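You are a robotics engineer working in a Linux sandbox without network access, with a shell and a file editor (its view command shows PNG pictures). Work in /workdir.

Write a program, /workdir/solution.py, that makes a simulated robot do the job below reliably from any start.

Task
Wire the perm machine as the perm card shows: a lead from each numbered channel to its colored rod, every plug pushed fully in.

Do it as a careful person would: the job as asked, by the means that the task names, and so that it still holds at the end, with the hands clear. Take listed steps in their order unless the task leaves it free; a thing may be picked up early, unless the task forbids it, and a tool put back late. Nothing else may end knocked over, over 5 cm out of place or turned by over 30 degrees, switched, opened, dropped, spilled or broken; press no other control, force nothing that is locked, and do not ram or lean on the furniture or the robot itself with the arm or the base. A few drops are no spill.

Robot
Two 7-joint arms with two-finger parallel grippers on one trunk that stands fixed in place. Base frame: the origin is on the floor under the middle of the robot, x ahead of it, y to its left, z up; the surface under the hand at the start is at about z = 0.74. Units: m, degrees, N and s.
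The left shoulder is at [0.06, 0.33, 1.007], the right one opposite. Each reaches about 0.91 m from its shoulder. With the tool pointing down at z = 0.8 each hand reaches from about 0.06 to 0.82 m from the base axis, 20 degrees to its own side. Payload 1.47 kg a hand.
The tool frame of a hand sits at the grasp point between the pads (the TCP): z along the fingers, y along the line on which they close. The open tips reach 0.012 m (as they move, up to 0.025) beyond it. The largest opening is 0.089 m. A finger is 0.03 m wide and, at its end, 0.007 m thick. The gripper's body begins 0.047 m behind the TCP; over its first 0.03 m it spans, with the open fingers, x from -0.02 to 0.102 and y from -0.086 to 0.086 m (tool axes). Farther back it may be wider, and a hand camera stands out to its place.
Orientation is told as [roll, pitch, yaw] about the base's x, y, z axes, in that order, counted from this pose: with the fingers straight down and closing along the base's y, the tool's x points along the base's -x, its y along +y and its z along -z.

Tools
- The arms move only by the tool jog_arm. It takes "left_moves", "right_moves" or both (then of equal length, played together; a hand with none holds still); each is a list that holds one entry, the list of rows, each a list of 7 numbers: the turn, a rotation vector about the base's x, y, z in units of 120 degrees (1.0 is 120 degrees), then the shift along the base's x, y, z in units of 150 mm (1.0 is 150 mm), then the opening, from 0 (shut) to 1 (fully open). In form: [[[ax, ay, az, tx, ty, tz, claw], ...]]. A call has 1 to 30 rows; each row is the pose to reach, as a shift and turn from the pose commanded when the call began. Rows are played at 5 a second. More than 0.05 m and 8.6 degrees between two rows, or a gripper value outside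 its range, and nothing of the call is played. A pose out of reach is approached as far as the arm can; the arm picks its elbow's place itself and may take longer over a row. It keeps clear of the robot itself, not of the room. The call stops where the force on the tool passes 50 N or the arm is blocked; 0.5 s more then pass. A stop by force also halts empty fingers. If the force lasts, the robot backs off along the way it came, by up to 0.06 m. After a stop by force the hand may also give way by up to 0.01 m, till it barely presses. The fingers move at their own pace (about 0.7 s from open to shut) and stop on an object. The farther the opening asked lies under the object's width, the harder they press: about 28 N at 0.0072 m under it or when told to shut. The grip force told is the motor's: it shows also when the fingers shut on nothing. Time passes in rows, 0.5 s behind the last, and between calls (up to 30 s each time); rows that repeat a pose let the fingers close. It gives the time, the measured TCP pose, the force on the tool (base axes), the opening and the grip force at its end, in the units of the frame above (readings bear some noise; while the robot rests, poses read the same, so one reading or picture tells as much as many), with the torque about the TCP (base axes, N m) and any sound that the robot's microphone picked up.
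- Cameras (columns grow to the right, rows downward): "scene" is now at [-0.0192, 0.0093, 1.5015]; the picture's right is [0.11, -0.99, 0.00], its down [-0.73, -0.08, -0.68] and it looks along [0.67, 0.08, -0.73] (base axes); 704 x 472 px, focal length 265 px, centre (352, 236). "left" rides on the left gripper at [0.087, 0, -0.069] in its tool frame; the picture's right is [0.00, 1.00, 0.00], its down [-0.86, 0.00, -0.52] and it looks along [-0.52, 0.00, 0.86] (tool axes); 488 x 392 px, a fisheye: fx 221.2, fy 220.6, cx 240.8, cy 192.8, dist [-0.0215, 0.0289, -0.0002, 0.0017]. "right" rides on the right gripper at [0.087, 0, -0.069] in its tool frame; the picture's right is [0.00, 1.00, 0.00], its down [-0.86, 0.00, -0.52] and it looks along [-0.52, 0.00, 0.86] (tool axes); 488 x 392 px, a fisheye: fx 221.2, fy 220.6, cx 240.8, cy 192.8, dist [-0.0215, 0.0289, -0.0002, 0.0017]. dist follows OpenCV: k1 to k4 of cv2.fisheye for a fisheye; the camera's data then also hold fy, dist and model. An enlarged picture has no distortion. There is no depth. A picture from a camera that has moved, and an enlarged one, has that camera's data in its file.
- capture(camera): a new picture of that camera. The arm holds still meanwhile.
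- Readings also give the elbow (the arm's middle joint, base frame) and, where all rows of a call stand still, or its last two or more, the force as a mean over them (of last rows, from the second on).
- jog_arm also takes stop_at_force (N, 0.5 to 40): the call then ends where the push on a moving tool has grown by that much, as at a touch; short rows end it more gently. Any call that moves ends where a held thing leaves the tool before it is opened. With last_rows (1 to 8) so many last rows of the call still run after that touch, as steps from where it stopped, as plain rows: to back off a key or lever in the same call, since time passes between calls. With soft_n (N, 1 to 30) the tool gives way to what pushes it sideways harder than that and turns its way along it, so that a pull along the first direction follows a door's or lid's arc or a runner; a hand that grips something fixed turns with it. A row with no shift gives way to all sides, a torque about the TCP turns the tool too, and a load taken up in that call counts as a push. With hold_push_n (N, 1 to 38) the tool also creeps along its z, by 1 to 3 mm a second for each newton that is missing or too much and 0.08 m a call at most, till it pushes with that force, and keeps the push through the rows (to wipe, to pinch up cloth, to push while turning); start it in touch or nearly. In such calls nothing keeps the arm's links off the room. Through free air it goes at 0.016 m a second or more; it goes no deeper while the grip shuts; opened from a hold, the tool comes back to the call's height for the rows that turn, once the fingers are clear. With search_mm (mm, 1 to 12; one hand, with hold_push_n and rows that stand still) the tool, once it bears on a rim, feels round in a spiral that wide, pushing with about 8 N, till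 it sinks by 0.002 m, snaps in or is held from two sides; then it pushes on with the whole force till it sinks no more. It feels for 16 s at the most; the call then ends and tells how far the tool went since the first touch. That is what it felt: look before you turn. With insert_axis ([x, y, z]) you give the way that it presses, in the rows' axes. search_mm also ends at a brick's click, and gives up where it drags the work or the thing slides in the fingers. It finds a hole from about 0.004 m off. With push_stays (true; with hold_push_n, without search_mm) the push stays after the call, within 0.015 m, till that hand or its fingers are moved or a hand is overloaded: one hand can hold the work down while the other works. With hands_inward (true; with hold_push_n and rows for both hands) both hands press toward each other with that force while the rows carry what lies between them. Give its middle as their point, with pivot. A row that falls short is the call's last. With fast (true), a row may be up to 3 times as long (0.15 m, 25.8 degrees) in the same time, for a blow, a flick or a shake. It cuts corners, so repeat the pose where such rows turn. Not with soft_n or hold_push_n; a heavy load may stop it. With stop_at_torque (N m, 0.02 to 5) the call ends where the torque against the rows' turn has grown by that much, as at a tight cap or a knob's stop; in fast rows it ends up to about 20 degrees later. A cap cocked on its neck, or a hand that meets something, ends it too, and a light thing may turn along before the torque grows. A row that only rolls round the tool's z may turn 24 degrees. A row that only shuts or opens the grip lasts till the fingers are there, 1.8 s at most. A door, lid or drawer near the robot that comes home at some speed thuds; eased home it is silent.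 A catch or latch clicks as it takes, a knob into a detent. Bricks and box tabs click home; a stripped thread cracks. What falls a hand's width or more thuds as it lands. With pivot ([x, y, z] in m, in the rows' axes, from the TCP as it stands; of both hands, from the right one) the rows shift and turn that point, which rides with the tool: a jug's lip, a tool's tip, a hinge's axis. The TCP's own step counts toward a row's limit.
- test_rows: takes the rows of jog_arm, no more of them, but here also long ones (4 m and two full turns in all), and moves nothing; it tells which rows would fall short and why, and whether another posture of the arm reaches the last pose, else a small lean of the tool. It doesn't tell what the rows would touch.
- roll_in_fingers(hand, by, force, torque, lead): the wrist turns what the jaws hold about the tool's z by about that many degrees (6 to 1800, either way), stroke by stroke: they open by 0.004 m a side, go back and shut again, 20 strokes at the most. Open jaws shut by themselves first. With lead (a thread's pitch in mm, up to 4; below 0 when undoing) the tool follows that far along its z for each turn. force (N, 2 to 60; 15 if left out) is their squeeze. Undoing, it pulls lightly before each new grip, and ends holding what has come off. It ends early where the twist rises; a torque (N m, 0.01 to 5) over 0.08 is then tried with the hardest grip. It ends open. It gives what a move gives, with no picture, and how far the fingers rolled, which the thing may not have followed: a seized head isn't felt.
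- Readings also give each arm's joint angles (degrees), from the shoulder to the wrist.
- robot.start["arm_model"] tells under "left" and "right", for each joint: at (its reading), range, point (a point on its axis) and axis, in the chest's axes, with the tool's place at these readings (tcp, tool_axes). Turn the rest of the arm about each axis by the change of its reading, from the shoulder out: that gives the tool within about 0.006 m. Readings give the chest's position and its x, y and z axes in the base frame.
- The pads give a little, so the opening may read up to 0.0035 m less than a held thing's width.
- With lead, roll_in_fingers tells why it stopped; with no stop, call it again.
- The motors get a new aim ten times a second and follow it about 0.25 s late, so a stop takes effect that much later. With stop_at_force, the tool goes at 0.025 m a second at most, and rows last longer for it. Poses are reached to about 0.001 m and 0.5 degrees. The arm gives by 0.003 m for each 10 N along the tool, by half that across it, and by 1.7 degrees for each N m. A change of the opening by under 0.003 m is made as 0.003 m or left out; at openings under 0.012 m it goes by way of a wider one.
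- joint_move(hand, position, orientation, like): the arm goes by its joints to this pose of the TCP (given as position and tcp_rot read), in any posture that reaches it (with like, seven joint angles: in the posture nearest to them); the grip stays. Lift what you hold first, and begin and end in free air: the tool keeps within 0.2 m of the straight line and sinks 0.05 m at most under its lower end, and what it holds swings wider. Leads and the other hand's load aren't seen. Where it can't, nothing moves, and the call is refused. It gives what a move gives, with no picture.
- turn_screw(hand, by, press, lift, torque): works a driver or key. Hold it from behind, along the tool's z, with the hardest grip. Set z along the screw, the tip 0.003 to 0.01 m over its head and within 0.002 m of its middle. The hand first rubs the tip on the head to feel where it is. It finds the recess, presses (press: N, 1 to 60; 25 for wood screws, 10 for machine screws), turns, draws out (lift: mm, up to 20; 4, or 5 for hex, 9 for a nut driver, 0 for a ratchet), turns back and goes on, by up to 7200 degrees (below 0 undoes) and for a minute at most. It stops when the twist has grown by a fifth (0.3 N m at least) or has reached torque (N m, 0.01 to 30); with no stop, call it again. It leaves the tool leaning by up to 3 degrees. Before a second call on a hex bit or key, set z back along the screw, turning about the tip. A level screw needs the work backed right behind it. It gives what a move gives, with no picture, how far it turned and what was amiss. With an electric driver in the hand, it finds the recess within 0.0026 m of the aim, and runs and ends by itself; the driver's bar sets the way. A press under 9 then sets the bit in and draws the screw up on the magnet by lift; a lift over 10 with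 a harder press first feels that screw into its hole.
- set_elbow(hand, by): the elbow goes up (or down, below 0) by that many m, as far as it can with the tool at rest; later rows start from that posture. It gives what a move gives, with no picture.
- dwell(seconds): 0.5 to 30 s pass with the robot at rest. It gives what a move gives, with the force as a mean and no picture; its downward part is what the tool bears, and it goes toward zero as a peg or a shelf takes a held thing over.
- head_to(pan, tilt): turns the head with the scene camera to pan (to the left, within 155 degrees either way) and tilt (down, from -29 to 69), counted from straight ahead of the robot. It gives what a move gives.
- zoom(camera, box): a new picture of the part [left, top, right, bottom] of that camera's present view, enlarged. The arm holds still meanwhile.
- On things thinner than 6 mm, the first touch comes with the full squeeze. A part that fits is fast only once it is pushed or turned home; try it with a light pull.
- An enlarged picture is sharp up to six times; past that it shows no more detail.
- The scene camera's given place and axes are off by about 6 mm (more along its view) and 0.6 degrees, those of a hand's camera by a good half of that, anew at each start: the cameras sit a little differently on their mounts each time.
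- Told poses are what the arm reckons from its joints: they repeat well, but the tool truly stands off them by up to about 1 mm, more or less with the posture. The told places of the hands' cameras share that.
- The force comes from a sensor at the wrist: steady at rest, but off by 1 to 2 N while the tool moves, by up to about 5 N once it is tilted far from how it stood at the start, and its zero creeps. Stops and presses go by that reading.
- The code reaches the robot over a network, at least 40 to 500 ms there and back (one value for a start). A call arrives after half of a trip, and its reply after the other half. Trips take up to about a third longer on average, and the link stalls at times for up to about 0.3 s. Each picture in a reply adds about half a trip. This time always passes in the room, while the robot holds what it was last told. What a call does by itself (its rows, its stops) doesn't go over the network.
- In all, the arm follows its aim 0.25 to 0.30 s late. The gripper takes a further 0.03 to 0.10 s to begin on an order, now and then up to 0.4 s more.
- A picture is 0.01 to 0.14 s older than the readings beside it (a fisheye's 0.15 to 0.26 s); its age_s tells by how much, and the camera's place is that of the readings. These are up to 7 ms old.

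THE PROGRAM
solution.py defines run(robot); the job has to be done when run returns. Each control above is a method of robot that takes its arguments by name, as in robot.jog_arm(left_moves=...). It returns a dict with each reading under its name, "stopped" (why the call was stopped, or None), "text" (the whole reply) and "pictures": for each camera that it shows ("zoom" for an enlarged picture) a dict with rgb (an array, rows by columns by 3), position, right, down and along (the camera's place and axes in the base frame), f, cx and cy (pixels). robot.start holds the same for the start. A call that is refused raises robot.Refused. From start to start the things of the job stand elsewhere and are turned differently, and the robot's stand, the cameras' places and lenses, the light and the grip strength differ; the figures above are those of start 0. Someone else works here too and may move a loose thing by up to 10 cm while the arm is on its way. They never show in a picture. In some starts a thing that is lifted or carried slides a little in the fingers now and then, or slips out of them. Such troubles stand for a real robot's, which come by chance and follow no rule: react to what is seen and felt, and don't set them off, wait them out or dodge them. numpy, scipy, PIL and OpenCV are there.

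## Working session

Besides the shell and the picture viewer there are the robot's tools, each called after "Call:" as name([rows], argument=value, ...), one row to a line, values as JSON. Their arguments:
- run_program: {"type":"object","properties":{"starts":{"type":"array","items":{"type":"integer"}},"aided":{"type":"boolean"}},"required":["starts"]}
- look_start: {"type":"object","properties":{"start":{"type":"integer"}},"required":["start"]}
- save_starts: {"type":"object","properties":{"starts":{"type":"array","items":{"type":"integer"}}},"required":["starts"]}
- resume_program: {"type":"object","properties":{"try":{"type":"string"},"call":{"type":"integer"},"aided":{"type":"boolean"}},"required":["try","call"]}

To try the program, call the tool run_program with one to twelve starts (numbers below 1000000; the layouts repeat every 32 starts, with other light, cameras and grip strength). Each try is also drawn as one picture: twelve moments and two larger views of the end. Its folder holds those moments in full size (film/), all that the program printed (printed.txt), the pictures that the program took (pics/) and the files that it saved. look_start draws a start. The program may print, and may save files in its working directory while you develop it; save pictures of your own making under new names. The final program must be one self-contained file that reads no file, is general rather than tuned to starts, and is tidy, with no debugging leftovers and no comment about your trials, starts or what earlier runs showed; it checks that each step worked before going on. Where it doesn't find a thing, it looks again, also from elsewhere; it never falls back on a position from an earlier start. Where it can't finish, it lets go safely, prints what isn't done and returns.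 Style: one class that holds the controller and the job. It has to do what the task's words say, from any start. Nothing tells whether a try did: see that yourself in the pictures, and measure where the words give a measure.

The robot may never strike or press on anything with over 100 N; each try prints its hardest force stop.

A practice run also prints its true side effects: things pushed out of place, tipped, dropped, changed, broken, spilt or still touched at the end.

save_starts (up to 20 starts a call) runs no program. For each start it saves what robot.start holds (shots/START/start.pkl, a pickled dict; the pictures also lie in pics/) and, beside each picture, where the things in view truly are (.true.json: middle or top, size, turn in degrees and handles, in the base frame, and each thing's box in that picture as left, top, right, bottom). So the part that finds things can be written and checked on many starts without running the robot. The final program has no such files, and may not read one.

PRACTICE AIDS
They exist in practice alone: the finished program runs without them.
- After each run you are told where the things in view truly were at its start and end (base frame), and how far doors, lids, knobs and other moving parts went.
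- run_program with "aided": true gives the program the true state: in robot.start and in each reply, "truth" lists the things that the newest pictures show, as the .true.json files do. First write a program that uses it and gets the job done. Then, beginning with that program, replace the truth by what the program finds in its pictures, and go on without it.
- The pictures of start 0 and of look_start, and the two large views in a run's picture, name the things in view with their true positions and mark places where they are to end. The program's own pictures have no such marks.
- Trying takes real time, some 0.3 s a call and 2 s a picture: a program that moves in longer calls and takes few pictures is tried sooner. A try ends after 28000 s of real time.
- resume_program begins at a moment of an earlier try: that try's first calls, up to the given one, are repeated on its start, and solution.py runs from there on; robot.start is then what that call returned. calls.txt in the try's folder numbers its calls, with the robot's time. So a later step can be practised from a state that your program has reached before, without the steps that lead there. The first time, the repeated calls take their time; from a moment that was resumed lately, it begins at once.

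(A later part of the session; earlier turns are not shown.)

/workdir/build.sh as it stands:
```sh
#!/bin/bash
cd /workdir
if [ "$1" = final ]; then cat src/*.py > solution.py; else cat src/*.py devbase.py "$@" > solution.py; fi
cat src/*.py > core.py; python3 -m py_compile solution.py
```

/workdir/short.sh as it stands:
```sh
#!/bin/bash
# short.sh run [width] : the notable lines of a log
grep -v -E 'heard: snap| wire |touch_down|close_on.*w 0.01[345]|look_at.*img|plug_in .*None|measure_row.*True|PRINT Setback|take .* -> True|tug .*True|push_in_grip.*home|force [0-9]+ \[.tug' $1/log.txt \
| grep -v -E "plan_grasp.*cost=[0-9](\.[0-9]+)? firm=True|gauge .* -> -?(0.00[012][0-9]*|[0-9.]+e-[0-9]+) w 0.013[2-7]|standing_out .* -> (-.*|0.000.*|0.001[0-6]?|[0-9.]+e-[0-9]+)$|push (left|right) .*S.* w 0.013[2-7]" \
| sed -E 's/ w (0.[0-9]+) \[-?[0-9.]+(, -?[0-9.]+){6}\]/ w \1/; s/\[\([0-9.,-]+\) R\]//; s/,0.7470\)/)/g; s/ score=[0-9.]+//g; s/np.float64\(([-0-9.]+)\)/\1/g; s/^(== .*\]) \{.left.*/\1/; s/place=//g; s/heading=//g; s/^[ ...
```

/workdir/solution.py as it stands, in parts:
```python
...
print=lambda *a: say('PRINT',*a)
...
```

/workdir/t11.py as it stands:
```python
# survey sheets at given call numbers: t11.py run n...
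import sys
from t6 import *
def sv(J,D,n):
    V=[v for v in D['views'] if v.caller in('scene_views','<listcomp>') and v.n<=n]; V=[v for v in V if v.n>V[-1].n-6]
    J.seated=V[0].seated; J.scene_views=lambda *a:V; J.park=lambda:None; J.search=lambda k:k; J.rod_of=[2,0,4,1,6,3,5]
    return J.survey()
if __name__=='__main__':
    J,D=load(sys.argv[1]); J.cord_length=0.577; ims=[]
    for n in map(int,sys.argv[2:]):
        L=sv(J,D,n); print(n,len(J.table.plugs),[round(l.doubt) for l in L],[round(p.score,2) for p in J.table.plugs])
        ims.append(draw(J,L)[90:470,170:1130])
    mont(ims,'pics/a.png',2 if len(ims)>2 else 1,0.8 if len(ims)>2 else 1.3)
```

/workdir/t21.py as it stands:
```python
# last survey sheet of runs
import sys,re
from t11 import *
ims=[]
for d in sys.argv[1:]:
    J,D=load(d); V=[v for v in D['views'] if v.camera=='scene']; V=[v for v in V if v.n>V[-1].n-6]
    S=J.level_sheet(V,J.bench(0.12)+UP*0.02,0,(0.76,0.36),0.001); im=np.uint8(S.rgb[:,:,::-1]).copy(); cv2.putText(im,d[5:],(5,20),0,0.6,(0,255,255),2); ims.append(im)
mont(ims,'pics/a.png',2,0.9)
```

Call:
run_program(starts=[33,34,40,41,42,45])

```text
start 33: the program ran to its end; ended at 1124 s after 741 calls; force stops 0; side effects: none; picture: runs/042_start33/film.png
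truly, at the start (base frame, m): perm lead middle [0.333, 0.107, 0.742]; perm lead plug middle [0.354, 0.411, 0.747], turned 149.0 degrees; perm lead plug middle [0.315, -0.199, 0.747], turned 9.0 degrees; perm lead middle [0.355, 0.198, 0.743]; perm lead plug middle [0.393, 0.505, 0.747], turned 155.0 degrees; perm lead plug middle [0.308, -0.107, 0.747], turned 10.0 degrees; perm lead middle [0.415, 0.08, 0.742]; perm lead plug middle [0.426, 0.391, 0.747], turned 160.0 degrees; perm lead plug middle [0.406, -0.23, 0.747], turned 17.0 degrees; perm lead middle [0.559, 0.207, 0.742]; perm lead plug middle [0.55, 0.517, 0.747], turned 162.0 degrees; perm lead plug middle [0.582, -0.103, 0.747], turned 168.0 degrees; perm lead middle [0.459, 0.085, 0.743]; perm lead plug middle [0.478, 0.393, 0.747], turned -101.0 degrees; perm lead plug middle [0.46, -0.225, 0.747], turned 160.0 degrees; perm lead middle [0.483, 0.179, 0.743]
truly, at the end (base frame, m): perm lead middle [0.479, 0.204, 0.761]; perm lead plug middle [0.596, 0.425, 0.78], turned 46.0 degrees; perm lead plug middle [0.596, -0.015, 0.78], turned 175.0 degrees; perm lead middle [0.481, 0.045, 0.761]; perm lead plug middle [0.596, 0.265, 0.78], turned 156.0 degrees; perm lead plug middle [0.596, -0.175, 0.78], turned -10.0 degrees; perm lead middle [0.455, 0.229, 0.755]; perm lead plug middle [0.596, 0.385, 0.78], turned 34.0 degrees; perm lead plug middle [0.596, 0.065, 0.78], turned 109.0 degrees; perm lead middle [0.45, 0.084, 0.751]; perm lead plug middle [0.596, 0.225, 0.78], turned 29.0 degrees; perm lead plug middle [0.596, -0.055, 0.78], turned 101.0 degrees; perm lead middle [0.476, 0.069, 0.757]; perm lead plug middle [0.595, 0.185, 0.78], turned 123.0 degrees; perm lead plug middle [0.596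, -0.135, 0.78], turned 104.0 degrees; perm lead middle [0.481, 0.137, 0.758]

start 34: the program ran to its end; ended at 996 s after 676 calls; force stops 0; side effects: none; picture: runs/042_start34/film.png
truly, at the start (base frame, m): perm lead middle [0.379, 0.018, 0.742]; perm lead plug middle [0.397, 0.328, 0.747], turned 19.0 degrees; perm lead plug middle [0.361, -0.292, 0.747], turned 16.0 degrees; perm lead middle [0.544, -0.065, 0.743]; perm lead plug middle [0.531, 0.242, 0.747], turned -96.0 degrees; perm lead plug middle [0.547, -0.375, 0.747], turned 16.0 degrees; perm lead middle [0.463, -0.045, 0.742]; perm lead plug middle [0.473, 0.265, 0.747], turned 160.0 degrees; perm lead plug middle [0.455, -0.356, 0.747], turned 17.0 degrees; perm lead middle [0.628, 0.093, 0.742]; perm lead plug middle [0.641, 0.403, 0.747], turned 158.0 degrees; perm lead plug middle [0.616, -0.218, 0.747], turned 94.0 degrees; perm lead middle [0.532, 0.122, 0.742]; perm lead plug middle [0.557, 0.43, 0.747], turned 17.0 degrees; perm lead plug middle [0.499, -0.186, 0.747], turned 164.0 degrees; perm lead middle [0.533, 0.107, 0.744]
truly, at the end (base frame, m): perm lead middle [0.528, 0.105, 0.76]; perm lead plug middle [0.646, 0.325, 0.78], turned -66.0 degrees; perm lead plug middle [0.646, -0.115, 0.78], turned 86.0 degrees; perm lead middle [0.531, 0.017, 0.756]; perm lead plug middle [0.646, 0.244, 0.78], turned 41.0 degrees; perm lead plug middle [0.646, -0.195, 0.78], turned 129.0 degrees; perm lead middle [0.529, -0.054, 0.758]; perm lead plug middle [0.646, 0.165, 0.78], turned 28.0 degrees; perm lead plug middle [0.646, -0.275, 0.78], turned 100.0 degrees; perm lead middle [0.501, -0.007, 0.751]; perm lead plug middle [0.646, 0.125, 0.78],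 turned 85.0 degrees; perm lead plug middle [0.646, -0.155, 0.78], turned 103.0 degrees; perm lead middle [0.503, 0.122, 0.754]; perm lead plug middle [0.646, 0.285, 0.78], turned 7.0 degrees; perm lead plug middle [0.646, -0.035, 0.78], turned -108.0 degrees; perm lead middle [0.499, 0.067, 0.753]

start 40: the program ran to its end; ended at 954 s after 655 calls; force stops 0; side effects: none; picture: runs/042_start40/film.png
truly, at the start (base frame, m): perm lead middle [0.392, 0.026, 0.743]; perm lead plug middle [0.366, 0.33, 0.747], turned 163.0 degrees; perm lead plug middle [0.392, -0.274, 0.747], turned 0.0 degrees; perm lead middle [0.415, 0.084, 0.743]; perm lead plug middle [0.384, 0.393, 0.747], turned 23.0 degrees; perm lead plug middle [0.446, -0.224, 0.747], turned 24.0 degrees; perm lead middle [0.401, 0.086, 0.742]; perm lead plug middle [0.419, 0.394, 0.747], turned 161.0 degrees; perm lead plug middle [0.382, -0.222, 0.747], turned 21.0 degrees; perm lead middle [0.488, 0.078, 0.742]; perm lead plug middle [0.487, 0.389, 0.747], turned 161.0 degrees; perm lead plug middle [0.489, -0.233, 0.747], turned 94.0 degrees; perm lead middle [0.525, 0.01, 0.742]; perm lead plug middle [0.527, 0.32, 0.747], turned 44.0 degrees; perm lead plug middle [0.521, -0.301, 0.747], turned 160.0 degrees; perm lead middle [0.584, 0.131, 0.742]
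truly, at the end (base frame, m): perm lead middle [0.531, 0.098, 0.762]; perm lead plug middle [0.646, 0.325, 0.78], turned 82.0 degrees; perm lead plug middle [0.645, -0.115, 0.781], turned 11.0 degrees; perm lead middle [0.503, 0.131, 0.755]; perm lead plug middle [0.646, 0.285, 0.78], turned 106.0 degrees; perm lead plug middle [0.646, -0.035, 0.78], turned -107.0 degrees; perm lead middle [0.533, -0.046, 0.761]; perm lead plug middle [0.646, 0.165, 0.78], turned 49.0 degrees; perm lead plug middle [0.646, -0.275, 0.78], turned 103.0 degrees; perm lead middle [0.505, -0.077, 0.755]; perm lead plug middle [0.646, 0.085, 0.78], turned 66.0 degrees; perm lead plug middle [0.646, -0.235, 0.78], turned 135.0 degrees; perm lead middle [0.529, 0.025, 0.757]; perm lead plug middle [0.646, 0.245, 0.78], turned 71.0 degrees; perm lead plug middle [0.646, -0.195, 0.78], turned 157.0 degrees; perm lead middle [0.498, -0.014, 0.752]

start 41: the program ran to its end; ended at 881 s after 641 calls; force stops 0; side effects: none; picture: runs/042_start41/film.png
truly, at the start (base frame, m): perm lead middle [0.44, -0.058, 0.745]; perm lead plug middle [0.372, 0.245, 0.747], turned 7.0 degrees; perm lead plug middle [0.499, -0.363, 0.747], turned -171.0 degrees; perm lead middle [0.401, 0.087, 0.742]; perm lead plug middle [0.439, 0.395, 0.747], turned 164.0 degrees; perm lead plug middle [0.358, -0.22, 0.747], turned 10.0 degrees; perm lead middle [0.481, 0.027, 0.743]; perm lead plug middle [0.48, 0.338, 0.747], turned 162.0 degrees; perm lead plug middle [0.466, -0.283, 0.747], turned -105.0 degrees; perm lead middle [0.506, 0.153, 0.744]; perm lead plug middle [0.528, 0.463, 0.747], turned 162.0 degrees; perm lead plug middle [0.495, -0.156, 0.747], turned 16.0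 degrees; perm lead middle [0.543, 0.006, 0.742]; perm lead plug middle [0.538, 0.317, 0.747], turned 22.0 degrees; perm lead plug middle [0.547, -0.303, 0.747], turned 161.0 degrees; perm lead middle [0.52, 0.171, 0.743]
truly, at the end (base frame, m): perm lead middle [0.525, -0.002, 0.762]; perm lead plug middle [0.646, 0.215, 0.78], turned -90.0 degrees; perm lead plug middle [0.646, -0.225, 0.78], turned -90.0 degrees; perm lead middle [0.528, 0.156, 0.761]; perm lead plug middle [0.646, 0.375, 0.78], turned -115.0 degrees; perm lead plug middle [0.646, -0.065, 0.78], turned 81.0 degrees; perm lead middle [0.506, 0.178, 0.755]; perm lead plug middle [0.646, 0.335, 0.78], turned -26.0 degrees; perm lead plug middle [0.646, 0.015, 0.78], turned 110.0 degrees; perm lead middle [0.517, -0.006, 0.755]; perm lead plug middle [0.646, 0.135, 0.78], turned -68.0 degrees; perm lead plug middle [0.646, -0.185, 0.78], turned -124.0 degrees; perm lead middle [0.529, 0.071, 0.756]; perm lead plug middle [0.646, 0.295, 0.78], turned 46.0 degrees; perm lead plug middle [0.646, -0.145, 0.78], turned -136.0 degrees; perm lead middle [0.512, 0.064, 0.756]

start 42: the program ran to its end; ended at 1039 s after 636 calls; force stops 0; side effects: none; picture: runs/042_start42/film.png
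truly, at the start (base frame, m): perm lead middle [0.323, 0.012, 0.743]; perm lead plug middle [0.332, 0.322, 0.747], turned 2.0 degrees; perm lead plug middle [0.309, -0.298, 0.747], turned 165.0 degrees; perm lead middle [0.337, 0.095, 0.743]; perm lead plug middle [0.336, 0.405, 0.747], turned 20.0 degrees; perm lead plug middle [0.328, -0.215, 0.747], turned 158.0 degrees; perm lead middle [0.416, 0.086, 0.742]; perm lead plug middle [0.418, 0.397, 0.747], turned 161.0 degrees; perm lead plug middle [0.415, -0.225, 0.747], turned 19.0 degrees; perm lead middle [0.45, 0.052, 0.742]; perm lead plug middle [0.45, 0.363, 0.747], turned 161.0 degrees; perm lead plug middle [0.45, -0.259, 0.747], turned 118.0 degrees; perm lead middle [0.494, -0.05, 0.742]; perm lead plug middle [0.489, 0.259, 0.747], turned 137.0 degrees; perm lead plug middle [0.506, -0.357, 0.747], turned 154.0 degrees; perm lead middle [0.524, 0.155, 0.743]
truly, at the end (base frame, m): perm lead middle [0.478, -0.05, 0.76]; perm lead plug middle [0.596, 0.165, 0.78], turned -88.0 degrees; perm lead plug middle [0.596, -0.275, 0.78], turned 103.0 degrees; perm lead middle [0.479, 0.106, 0.76]; perm lead plug middle [0.596, 0.325, 0.78], turned 70.0 degrees; perm lead plug middle [0.596, -0.115, 0.78], turned 84.0 degrees; perm lead middle [0.454, 0.128, 0.754]; perm lead plug middle [0.596, 0.285, 0.78], turned -27.0 degrees; perm lead plug middle [0.596, -0.035, 0.78], turned 123.0 degrees; perm lead middle [0.455, -0.073, 0.754]; perm lead plug middle [0.596, 0.085, 0.78], turned -56.0 degrees; perm lead plug middle [0.596, -0.235, 0.78], turned 111.0 degrees; perm lead middle [0.479, 0.024, 0.757]; perm lead plug middle [0.596, 0.245, 0.78], turned -40.0 degrees; perm lead plug middle [0.596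, -0.195, 0.78], turned 104.0 degrees; perm lead middle [0.448, -0.01, 0.752]

start 45: the program ran to its end; ended at 1716 s after 953 calls; force stops 0; side effects: none; picture: runs/042_start45/film.png
truly, at the start (base frame, m): perm lead middle [0.304, 0.134, 0.742]; perm lead plug middle [0.318, 0.445, 0.747], turned 19.0 degrees; perm lead plug middle [0.29, -0.176, 0.747], turned 17.0 degrees; perm lead middle [0.371, 0.124, 0.742]; perm lead plug middle [0.415, 0.432, 0.747], turned 153.0 degrees; perm lead plug middle [0.328, -0.184, 0.747], turned 10.0 degrees; perm lead middle [0.399, 0.036, 0.742]; perm lead plug middle [0.421, 0.346, 0.747], turned 158.0 degrees; perm lead plug middle [0.379, -0.274, 0.747], turned 15.0 degrees; perm lead middle [0.446, 0.187, 0.742]; perm lead plug middle [0.434, 0.497, 0.747], turned 163.0 degrees; perm lead plug middle [0.458, -0.124, 0.747], turned 95.0 degrees; perm lead middle [0.586, -0.033, 0.743]; perm lead plug middle [0.573, 0.276, 0.747], turned 165.0 degrees; perm lead plug middle [0.598, -0.342, 0.747], turned 162.0 degrees; perm lead middle [0.557, 0.132, 0.743]
truly, at the end (base frame, m): perm lead middle [0.479, 0.152, 0.761]; perm lead plug middle [0.596, 0.375, 0.78], turned 12.0 degrees; perm lead plug middle [0.596, -0.065, 0.78], turned 128.0 degrees; perm lead middle [0.489, 0.034, 0.761]; perm lead plug middle [0.595, 0.136, 0.78], turned -59.0 degrees; perm lead plug middle [0.596, -0.185, 0.78], turned 138.0 degrees; perm lead middle [0.478, 0.005, 0.759]; perm lead plug middle [0.596, 0.215, 0.78], turned 65.0 degrees; perm lead plug middle [0.596, -0.225, 0.78], turned 92.0 degrees; perm lead middle [0.483, 0.075, 0.754]; perm lead plug middle [0.596, 0.295, 0.78],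 turned -87.0 degrees; perm lead plug middle [0.596, -0.145, 0.78], turned -93.0 degrees; perm lead middle [0.464, 0.023, 0.761]; perm lead plug middle [0.596, 0.175, 0.78], turned 5.0 degrees; perm lead plug middle [0.596, -0.105, 0.78], turned -63.0 degrees; perm lead middle [0.479, 0.126, 0.762]
```

```bash
cd /workdir; for s in 33 34 40 41 42 45; do echo "#### $s"; ./short.sh runs/042_start$s 135 | sed -E 's/search  ->.*/search/' | grep -v -E "^[0-9]+ (lay_down|plan_grasp|close_on  ->)|gauge .*w 0.01(39|4[0-9])$|^== |^END|   push .*S|-> started|push_from_behind" | awk '!seen[$0]++'; done; python3 t21.py runs/042_start*
```

```text
#### 33
60 gauge [right] -> 0.0012 w 0.014
81 gauge [right] -> 0.0012 w 0.014
297 gauge [left] -> -0.0056 w 0.0135
297 take [left {(0.5263,0.3271) 55.38}] -> False w 0.0135
301 set_down [left] -> None
301 go [{}] SETBACK the left hand did not get where it was sent ('(0.4882,0.3009,0.8191)', [-0.1, -0.1, 76.3], [-0.9, 6.3, 4.8, 136.7, 
321 gauge [left] -> -0.0054 w 0.0135
321 take [left {(0.5029,0.3088) 65.13}] -> False w 0.0135
325 set_down [left] -> None
325 go [{}] SETBACK the left hand did not get where it was sent ('(0.4745,0.2960,0.8194)', [0.1, -0.1, 87.5], [-1.9, 4.3, 6.5, 139.2, -
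325 relocate [{(0.5029,0.3088) 65.13}] SETBACK the left hand did not get where it was sent
346 gauge [left] -> None w 0.0135
346 take [left {(0.4891,0.3005) -111.5}] -> False w 0.0135
   force 350 ['travel', 'lay_down'] {'left': [0.9, -4.0, 0.2]}
353 set_down [left] -> None
353 go [{}] SETBACK the left hand did not get where it was sent ('(0.4625,0.3323,0.8169)', [0.4, 0.0, 91.0], [-41.3, 3.4, 40.8, 141.8, 
374 take [left {(0.4623,0.3615) 110.2}] -> False w 0.0135
   force 554 ['grip', 'close_on'] {'right': [-1.5, -0.2, 5.6]}
PRINT All leads are wired as the card shows.
#### 34
182 standing_out [left 3] -> 0.002
   push left -8.9/5 -8.9/11 -8.7/17 -8.7/21 off [-0.1 -0.1] w 0.0061
315 relocate [{(0.4573,-0.1806) -87}] -> None
PRINT All leads are wired as the card shows.
#### 40
61 slide_out [{(0.6261,0.2495) 87.97}] -> None
PRINT All leads are wired as the card shows.
#### 41
PRINT All leads are wired as the card shows.
#### 42
   push left -2.2/-0 -0.9/1 -0.8/7 -0.8/10 -0.9/15 off [-0.3 -0.9] w 0.0132
401 push_in_grip [left ] -> missed
PRINT All leads are wired as the card shows.
#### 45
61 slide_out [{(0.5705,0.2766) 91.01}] -> None
77 take [left {(0.5375,0.2775) 86.32}] -> False w 0.0137
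181 close_on  SETBACK the fingers did not close on a plug
181 take [right {(0.4952,-0.1285) -47.57}] SETBACK the fingers did not close on a plug
181 relocate [{(0.4952,-0.1285) -47.57}] SETBACK the fingers did not close on a plug
208 drag [{(0.5310,0.4224) 80.08}] -> None
224 take [right {(0.4790,-0.0358) -48.47}] -> False w 0.0137
229 relocate [{(0.4790,-0.0358) -48.47}] -> None
245 take [right {(0.4820,-0.1417) -80.66}] -> False w 0.0137
250 relocate [{(0.4820,-0.1417) -80.66}] -> None
   force 265 ['grip', 'close_on'] {'right': [-0.1, -0.1, 5.5]}
265 close_on  SETBACK the fingers did not close on a plug
265 take [right {(0.4595,-0.1240) -83.54}] SETBACK the fingers did not close on a plug
265 relocate [{(0.4595,-0.1240) -83.54}] SETBACK the fingers did not close on a plug
292 drag [{(0.4313,0.4974) 88.61}] -> None
319 gauge [left] -> 0.0006 w 0.0157
319 take [left {(0.3703,0.5117) 60.64}] -> False w 0.0157
432 take [right {(0.4080,-0.1540) -89.12}] -> False w 0.0137
437 relocate [{(0.4080,-0.1540) -89.12}] -> None
547 gauge [left] -> 0.0062 w 0.0137
547 take [left {(0.3274,0.3297) 175.8}] -> False w 0.0137
660 take [left {(0.4465,0.1251) -175.6}] -> False w 0.0148
694 gauge [left] -> 0.0004 w 0.0151
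PRINT All leads are wired as the card shows.
```

View /workdir/pics/a.png

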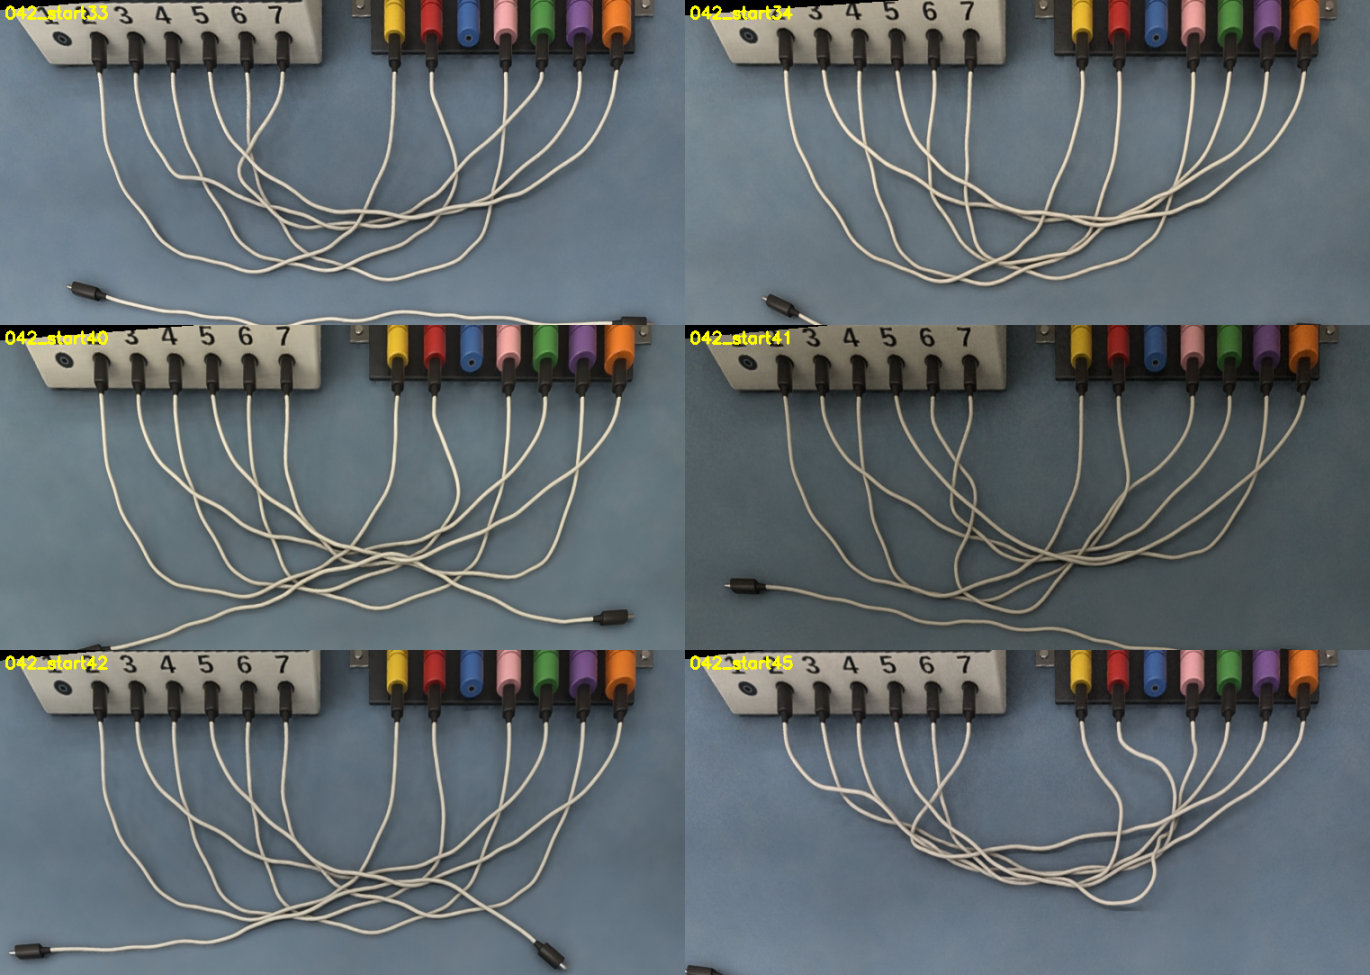

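```bash
cd /workdir && cat build.sh && ./build.sh final && python -c "import ast;ast.parse(open('solution.py').read());print('ok')" && wc solution.py && head -60 solution.py && tail -40 solution.py
```

```text
#!/bin/bash
cd /workdir
if [ "$1" = final ]; then cat src/*.py > solution.py; else cat src/*.py devbase.py "$@" > solution.py; fi
cat src/*.py > core.py; python3 -m py_compile solution.py
ok
 1474  9499 81974 solution.py
"""Wire the perm machine: one lead from each channel to the rod that the perm card names.

The left hand serves the channels and the right hand the rods. For each lead both hands
take a plug, prove with a light tug that the two belong together, and push them home.
"""
from contextlib import suppress
from functools import cache, partial
from itertools import product
from types import SimpleNamespace as Record

import cv2
import numpy as np
from scipy import ndimage
from scipy.optimize import least_squares, linear_sum_assignment
from scipy.spatial.transform import Rotation

HANDS = ("left", "right")
OTHER = {"left": "right", "right": "left"}
OUTWARD = {"left": 1.0, "right": -1.0}
UP = np.array([0.0, 0.0, 1.0])
TOOL_DOWN = np.diag([-1.0, 1.0, -1.0])
POSTURE = [-15, -25, 0, 120, 0, 85, -105]   # joint angles with the elbow up and the wrist far from its stops

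# Sizes of the equipment and the hands, in m.
TABLE = 0.74
JACKS = 7
JACK_HEIGHT = 0.04
MACHINE_HEIGHT = 0.12
PLUG_RADIUS = 0.007
SHOULDER = 0.014        # from the middle of a plug's body to either end of the body
TAIL = 0.024            # from the middle of a plug's body to where the cord begins
PIN = 0.010
CORD = 0.004
FULL_OPENING = 0.0888
LOOSE_OPENING = 0.021   # clears a plug, but not much more
RUN_UP = 0.07           # a plug is drawn this far before it is laid down
FINGER_HALF = 0.015
FINGER_END = 0.007
FINGER_TIP = 0.0255     # beyond the TCP, near the opening that holds a plug
HAND_BACK = 0.022       # the gripper's body stands out this far on the side away from the camera
HAND_CAMERA = np.array([0.087, 0.0, -0.069])
LEFT_SHOULDER = np.array([0.06, 0.33, 1.007])
WRIST_BEHIND = 0.247    # from the TCP to the wrist joint, along the tool
WRIST_ASIDE = 0.076     # and across it
NEAREST = 0.34          # both hands work no nearer to the trunk than this
STRETCH = (0.155, 0.635)    # from shoulder to wrist, with the elbow neither folded up nor straight

# Forces, in N.
TOUCH = 2.0
SNAG = 6.0              # a carried plug's cord that pulls this hard is caught on something

UNTRACED = 300.0        # the doubt about two plugs between which no cord could be followed


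class PermWiring:
    """The controller and the job."""

    class Setback(Exception):
        """A step did not work; the job goes on from a fresh look at the table."""

                if self.held[hand]:
                    self.set_down(hand)
                elif self.aim[hand][0][2] < TABLE + 0.1:
                    self.let_go(hand)

    def run(self):
        """Work till all is wired and checked, or till many rounds in a row have gained nothing."""
        fewest, checked = self.loose(), False
        while not checked and self.idle < 24:
            try:
                if not self.rod_of:
                    self.learn_equipment()
                if self.open_leads():
                    self.advance()
                if not self.open_leads():
                    self.inspect()
                    checked = True
            except (self.Setback, self.robot.Refused) as setback:
                print("Setback:", setback)
                self.free_hands()
            fewest, self.idle = min(fewest, self.loose()), 0 if self.loose() < fewest else self.idle + 1
        with suppress(self.Setback, self.robot.Refused):
            self.park()
        self.report(checked)

    def report(self, checked):
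        if not self.rod_of:
            print("Not done: the machine, the rods and the card could not be made out.")
        for jacks in self.open_leads():
            print(f"Not done: channel {jacks['left'] + 1} is not wired to rod {jacks['right'] + 1} from the left.")
        for hand, k in sorted(self.proud):
            print(f"Not done: the plug in {'channel' if hand == 'left' else 'rod'} {k + 1} is not fully in.")
        if checked and not self.proud:
            print("All leads are wired as the card shows.")
        elif self.rod_of and not self.open_leads() and not checked:
            print("Not done: the last look at the plugs.")


def run(robot):
    PermWiring(robot).run()
```

```bash
cd /workdir; ls runs | tail -20
```

```text
039_start13
039_start15
039_start8
039_start9
040_start11
040_start15
040_start4
040_start6
041_start0
041_start12
041_start14
041_start3
041_start5
041_start7
042_start33
042_start34
042_start40
042_start41
042_start42
042_start45
```

Call:
run_program(starts=[16,17,18,19,20,21], aided=false)

```text
start 16: the program ran to its end; ended at 1280 s after 682 calls; force stops 0; side effects: none; picture: runs/043_start16/film.png
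truly, at the start (base frame, m): perm lead middle [0.387, 0.047, 0.742]; perm lead plug middle [0.388, 0.357, 0.747], turned 22.0 degrees; perm lead plug middle [0.386, -0.264, 0.747], turned 19.0 degrees; perm lead middle [0.433, 0.168, 0.742]; perm lead plug middle [0.453, 0.478, 0.747], turned 157.0 degrees; perm lead plug middle [0.414, -0.142, 0.747], turned 15.0 degrees; perm lead middle [0.499, 0.006, 0.742]; perm lead plug middle [0.493, 0.317, 0.747], turned 167.0 degrees; perm lead plug middle [0.497, -0.305, 0.747], turned 18.0 degrees; perm lead middle [0.561, 0.083, 0.743]; perm lead plug middle [0.568, 0.392, 0.747], turned 147.0 degrees; perm lead plug middle [0.559, -0.227, 0.747], turned 170.0 degrees; perm lead middle [0.58, -0.036, 0.744]; perm lead plug middle [0.587, 0.269, 0.747], turned 174.0 degrees; perm lead plug middle [0.568, -0.343, 0.747], turned 16.0 degrees; perm lead middle [0.546, 0.088, 0.743]
truly, at the end (base frame, m): perm lead middle [0.578, 0.106, 0.761]; perm lead plug middle [0.696, 0.325, 0.78], turned -94.0 degrees; perm lead plug middle [0.696, -0.115, 0.78], turned 146.0 degrees; perm lead middle [0.579, -0.046, 0.759]; perm lead plug middle [0.696, 0.165, 0.78], turned 43.0 degrees; perm lead plug middle [0.695, -0.275, 0.78], turned 150.0 degrees; perm lead middle [0.563, 0.127, 0.755]; perm lead plug middle [0.696, 0.285, 0.78], turned 14.0 degrees; perm lead plug middle [0.696, -0.035, 0.78], turned 98.0 degrees; perm lead middle [0.569, -0.041, 0.758]; perm lead plug middle [0.695, 0.085, 0.78], turned -80.0 degrees; perm lead plug middle [0.696, -0.235, 0.78], turned 109.0 degrees; perm lead middle [0.587, 0.009, 0.758]; perm lead plug middle [0.696, 0.245, 0.78], turned 90.0 degrees; perm lead plug middle [0.696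, -0.195, 0.78], turned 91.0 degrees; perm lead middle [0.565, 0.006, 0.753]
Setback: the left hand did not get where it was sent
All leads are wired as the card shows.

start 17: the program ran to its end; ended at 1155 s after 633 calls; force stops 0; side effects: none; picture: runs/043_start17/film.png
truly, at the start (base frame, m): perm lead middle [0.257, 0.223, 0.742]; perm lead plug middle [0.249, 0.534, 0.747], turned 23.0 degrees; perm lead plug middle [0.265, -0.087, 0.747], turned 21.0 degrees; perm lead middle [0.306, 0.14, 0.742]; perm lead plug middle [0.287, 0.45, 0.747], turned 164.0 degrees; perm lead plug middle [0.326, -0.17, 0.747], turned 22.0 degrees; perm lead middle [0.465, 0.028, 0.742]; perm lead plug middle [0.509, 0.334, 0.747], turned 153.0 degrees; perm lead plug middle [0.416, -0.278, 0.747], turned 8.0 degrees; perm lead middle [0.396, 0.242, 0.742]; perm lead plug middle [0.398, 0.552, 0.747], turned 160.0 degrees; perm lead plug middle [0.394, -0.069, 0.747], turned 94.0 degrees; perm lead middle [0.543, 0.213, 0.742]; perm lead plug middle [0.572, 0.523, 0.747], turned 88.0 degrees; perm lead plug middle [0.513, -0.096, 0.747], turned 155.0 degrees; perm lead middle [0.477, 0.185, 0.744]
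truly, at the end (base frame, m): perm lead middle [0.257, 0.223, 0.742]; perm lead plug middle [0.249, 0.534, 0.747], turned 23.0 degrees; perm lead plug middle [0.265, -0.087, 0.747], turned 21.0 degrees; perm lead middle [0.306, 0.14, 0.742]; perm lead plug middle [0.287, 0.45, 0.747], turned 164.0 degrees; perm lead plug middle [0.326, -0.17, 0.747], turned 22.0 degrees; perm lead middle [0.449, 0.065, 0.743]; perm lead plug middle [0.448, 0.375, 0.747], turned 38.0 degrees; perm lead plug middle [0.421, -0.244, 0.747], turned 4.0 degrees; perm lead middle [0.396, 0.242, 0.742]; perm lead plug middle [0.398, 0.552, 0.747], turned 166.0 degrees; perm lead plug middle [0.394, -0.069, 0.747], turned 59.0 degrees; perm lead middle [0.488, 0.203, 0.745]; perm lead plug middle [0.327, 0.434, 0.75], turned -151.0 degrees; perm lead plug middle [0.517, -0.074, 0.747], turned -13.0 degrees; perm lead middle [0.469, 0.186, 0.744]
Setback: a plug lay awkwardly and has to be laid down afresh
Setback: a plug lay awkwardly and has to be laid down afresh
Setback: a plug lay awkwardly and has to be laid down afresh
Setback: a plug lay awkwardly and has to be laid down afresh
Setback: a plug lay awkwardly and has to be laid down afresh
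Setback: a plug lay awkwardly and has to be laid down afresh
Setback: a plug lay awkwardly and has to be laid down afresh
Setback: a plug lay awkwardly and has to be laid down afresh
Setback: a plug lay awkwardly and has to be laid down afresh
Setback: a plug lay awkwardly and has to be laid down afresh
Setback: a plug lay awkwardly and has to be laid down afresh
Setback: a plug lay awkwardly and has to be laid down afresh
Setback: a plug lay awkwardly and has to be laid down afresh
Setback: a plug lay awkwardly and has to be laid down afresh
Setback: a plug lay awkwardly and has to be laid down afresh
Setback: a plug lay awkwardly and has to be laid down afresh
Setback: a plug lay awkwardly and has to be laid down afresh
Setback: a plug lay awkwardly and has to be laid down afresh
Setback: a plug lay awkwardly and has to be laid down afresh
Setback: a plug lay awkwardly and has to be laid down afresh
Setback: a plug lay awkwardly and has to be laid down afresh
Setback: a plug lay awkwardly and has to be laid down afresh
Not done: channel 6 is not wired to rod 4 from the left.
Not done: channel 4 is not wired to rod 2 from the left.
Not done: channel 3 is not wired to rod 5 from the left.
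Not done: channel 7 is not wired to rod 6 from the left.
Not done: channel 2 is not wired to rod 1 from the left.
Not done: channel 5 is not wired to rod 7 from the left.
Not done: channel 1 is not wired to rod 3 from the left.

start 18: the program ran to its end; ended at 1143 s after 689 calls; force stops 0; side effects: none; picture: runs/043_start18/film.png
truly, at the start (base frame, m): perm lead middle [0.32, 0.034, 0.742]; perm lead plug middle [0.332, 0.345, 0.747], turned 20.0 degrees; perm lead plug middle [0.307, -0.276, 0.747], turned 17.0 degrees; perm lead middle [0.511, 0.195, 0.743]; perm lead plug middle [0.45, 0.5, 0.747], turned 173.0 degrees; perm lead plug middle [0.579, -0.106, 0.747], turned -63.0 degrees; perm lead middle [0.446, -0.03, 0.743]; perm lead plug middle [0.426, 0.267, 0.747], turned 1.0 degrees; perm lead plug middle [0.476, -0.336, 0.747], turned 22.0 degrees; perm lead middle [0.445, 0.073, 0.742]; perm lead plug middle [0.449, 0.383, 0.747], turned 161.0 degrees; perm lead plug middle [0.44, -0.237, 0.747], turned 25.0 degrees; perm lead middle [0.53, 0.015, 0.743]; perm lead plug middle [0.462, 0.317, 0.747], turned 178.0 degrees; perm lead plug middle [0.593, -0.288, 0.747], turned 28.0 degrees; perm lead middle [0.545, 0.125, 0.746]
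truly, at the end (base frame, m): perm lead middle [0.479, 0.156, 0.759]; perm lead plug middle [0.596, 0.375, 0.78], turned 84.0 degrees; perm lead plug middle [0.596, -0.065, 0.78], turned -176.0 degrees; perm lead middle [0.449, 0.04, 0.752]; perm lead plug middle [0.596, 0.175, 0.78], turned 66.0 degrees; perm lead plug middle [0.596, -0.105, 0.779], turned -141.0 degrees; perm lead middle [0.455, 0.175, 0.754]; perm lead plug middle [0.596, 0.335, 0.78], turned -13.0 degrees; perm lead plug middle [0.596, 0.015, 0.78], turned 124.0 degrees; perm lead middle [0.481, -0.007, 0.76]; perm lead plug middle [0.596, 0.215, 0.78], turned 82.0 degrees; perm lead plug middle [0.596, -0.225, 0.78], turned -96.0 degrees; perm lead middle [0.479, 0.075, 0.757]; perm lead plug middle [0.596, 0.295, 0.78], turned -73.0 degrees; perm lead plug middle [0.596, -0.145, 0.78], turned 148.0 degrees; perm lead middle [0.453, 0.106, 0.754]
All leads are wired as the card shows.

start 19: the program ran to its end; ended at 1390 s after 764 calls; force stops 0; side effects: none; picture: runs/043_start19/film.png
truly, at the start (base frame, m): perm lead middle [0.295, 0.076, 0.742]; perm lead plug middle [0.302, 0.386, 0.747], turned 21.0 degrees; perm lead plug middle [0.287, -0.235, 0.747], turned 18.0 degrees; perm lead middle [0.398, 0.121, 0.742]; perm lead plug middle [0.398, 0.432, 0.747], turned 160.0 degrees; perm lead plug middle [0.398, -0.19, 0.747], turned 18.0 degrees; perm lead middle [0.366, 0.052, 0.742]; perm lead plug middle [0.361, 0.363, 0.747], turned 163.0 degrees; perm lead plug middle [0.372, -0.258, 0.747], turned 20.0 degrees; perm lead middle [0.544, -0.071, 0.742]; perm lead plug middle [0.578, 0.238, 0.747], turned 154.0 degrees; perm lead plug middle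 [0.51, -0.38, 0.747], turned 92.0 degrees; perm lead middle [0.424, 0.02, 0.742]; perm lead plug middle [0.405, 0.33, 0.747], turned 49.0 degrees; perm lead plug middle [0.443, -0.29, 0.747], turned 164.0 degrees; perm lead middle [0.505, 0.043, 0.742]
truly, at the end (base frame, m): perm lead middle [0.479, 0.106, 0.76]; perm lead plug middle [0.596, 0.325, 0.78], turned 8.0 degrees; perm lead plug middle [0.596, -0.115, 0.78], turned 149.0 degrees; perm lead middle [0.454, -0.079, 0.754]; perm lead plug middle [0.596, 0.085, 0.78], turned 38.0 degrees; perm lead plug middle [0.596, -0.235, 0.78], turned 150.0 degrees; perm lead middle [0.481, -0.053, 0.759]; perm lead plug middle [0.596, 0.165, 0.78], turned 54.0 degrees; perm lead plug middle [0.596, -0.275, 0.78], turned 95.0 degrees; perm lead middle [0.45, -0.02, 0.752]; perm lead plug middle [0.596, 0.125, 0.78], turned 46.0 degrees; perm lead plug middle [0.596, -0.155, 0.779], turned 157.0 degrees; perm lead middle [0.452, 0.122, 0.754]; perm lead plug middle [0.596, 0.285, 0.78], turned 70.0 degrees; perm lead plug middle [0.596, -0.035, 0.78], turned -164.0 degrees; perm lead middle [0.449, 0.05, 0.753]
Setback: a plug lay awkwardly and has to be laid down afresh
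Setback: the fingers did not close on a plug
All leads are wired as the card shows.

start 20: the program ran to its end; ended at 1199 s after 726 calls; force stops 0; side effects: none; picture: runs/043_start20/film.png
truly, at the start (base frame, m): perm lead middle [0.435, -0.069, 0.745]; perm lead plug middle [0.394, 0.24, 0.747], turned 7.0 degrees; perm lead plug middle [0.475, -0.377, 0.747], turned -173.0 degrees; perm lead middle [0.412, 0.075, 0.742]; perm lead plug middle [0.442, 0.385, 0.747], turned 158.0 degrees; perm lead plug middle [0.381, -0.234, 0.747], turned 12.0 degrees; perm lead middle [0.451, -0.006, 0.742]; perm lead plug middle [0.455, 0.297, 0.747], turned 158.0 degrees; perm lead plug middle [0.441, -0.304, 0.747], turned 173.0 degrees; perm lead middle [0.504, 0.126, 0.742]; perm lead plug middle [0.5, 0.437, 0.747], turned 161.0 degrees; perm lead plug middle [0.508, -0.185, 0.747], turned 101.0 degrees; perm lead middle [0.604, -0.064, 0.745]; perm lead plug middle [0.608, 0.225, 0.747], turned -94.0 degrees; perm lead plug middle [0.606, -0.358, 0.747], turned 179.0 degrees; perm lead middle [0.594, 0.058, 0.742]
truly, at the end (base frame, m): perm lead middle [0.52, 0.116, 0.757]; perm lead plug middle [0.646, 0.285, 0.78], turned -90.0 degrees; perm lead plug middle [0.646, -0.035, 0.78], turned -90.0 degrees; perm lead middle [0.526, 0.107, 0.761]; perm lead plug middle [0.646, 0.325, 0.78], turned 58.0 degrees; perm lead plug middle [0.646, -0.115, 0.78], turned 169.0 degrees; perm lead middle [0.531, -0.056, 0.76]; perm lead plug middle [0.646, 0.165, 0.78], turned 45.0 degrees; perm lead plug middle [0.646, -0.275, 0.78], turned -104.0 degrees; perm lead middle [0.508, -0.064, 0.755]; perm lead plug middle [0.646, 0.085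, 0.78], turned 32.0 degrees; perm lead plug middle [0.646, -0.235, 0.78], turned 136.0 degrees; perm lead middle [0.498, 0.051, 0.754]; perm lead plug middle [0.646, 0.205, 0.78], turned -3.0 degrees; perm lead plug middle [0.646, -0.075, 0.78], turned 168.0 degrees; perm lead middle [0.529, 0.026, 0.756]
All leads are wired as the card shows.

start 21: the program ran to its end; ended at 1625 s after 871 calls; force stops 1, the hardest at 50 N; side effects: none; picture: runs/043_start21/film.png
truly, at the start (base frame, m): perm lead middle [0.48, -0.147, 0.744]; perm lead plug middle [0.437, 0.157, 0.747], turned -66.0 degrees; perm lead plug middle [0.53, -0.452, 0.747], turned 168.0 degrees; perm lead middle [0.436, 0.114, 0.742]; perm lead plug middle [0.452, 0.424, 0.747], turned 158.0 degrees; perm lead plug middle [0.422, -0.196, 0.747], turned 21.0 degrees; perm lead middle [0.446, -0.026, 0.744]; perm lead plug middle [0.419, 0.279, 0.747], turned 161.0 degrees; perm lead plug middle [0.486, -0.332, 0.747], turned 32.0 degrees; perm lead middle [0.497, 0.011, 0.742]; perm lead plug middle [0.456, 0.319, 0.747], turned 169.0 degrees; perm lead plug middle [0.539, -0.297, 0.747], turned 108.0 degrees; perm lead middle [0.655, -0.105, 0.742]; perm lead plug middle [0.68, 0.203, 0.747], turned 20.0 degrees; perm lead plug middle [0.636, -0.413, 0.747], turned 160.0 degrees; perm lead middle [0.617, 0.093, 0.744]
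truly, at the end (base frame, m): perm lead middle [0.571, 0.045, 0.759]; perm lead plug middle [0.696, 0.235, 0.78], turned -21.0 degrees; perm lead plug middle [0.696, -0.085, 0.78], turned 104.0 degrees; perm lead middle [0.577, 0.058, 0.762]; perm lead plug middle [0.696, 0.275, 0.78], turned -131.0 degrees; perm lead plug middle [0.696, -0.165, 0.78], turned 122.0 degrees; perm lead middle [0.577, -0.095, 0.762]; perm lead plug middle [0.696, 0.115, 0.78], turned -89.0 degrees; perm lead plug middle [0.696, -0.325, 0.78], turned -87.0 degrees; perm lead middle [0.58, -0.033, 0.759]; perm lead plug middle [0.696, 0.195, 0.78], turned 79.0 degrees; perm lead plug middle [0.696, -0.245, 0.78], turned 140.0 degrees; perm lead middle [0.57, -0.098, 0.761]; perm lead plug middle [0.696, 0.035, 0.78], turned -89.0 degrees; perm lead plug middle [0.696, -0.285, 0.78], turned 93.0 degrees; perm lead middle [0.562, -0.034, 0.755]
Setback: there is no room for the hand at a plug
Setback: a plug lay awkwardly and has to be laid down afresh
Setback: a plug slid or slipped in the fingers
All leads are wired as the card shows.
```

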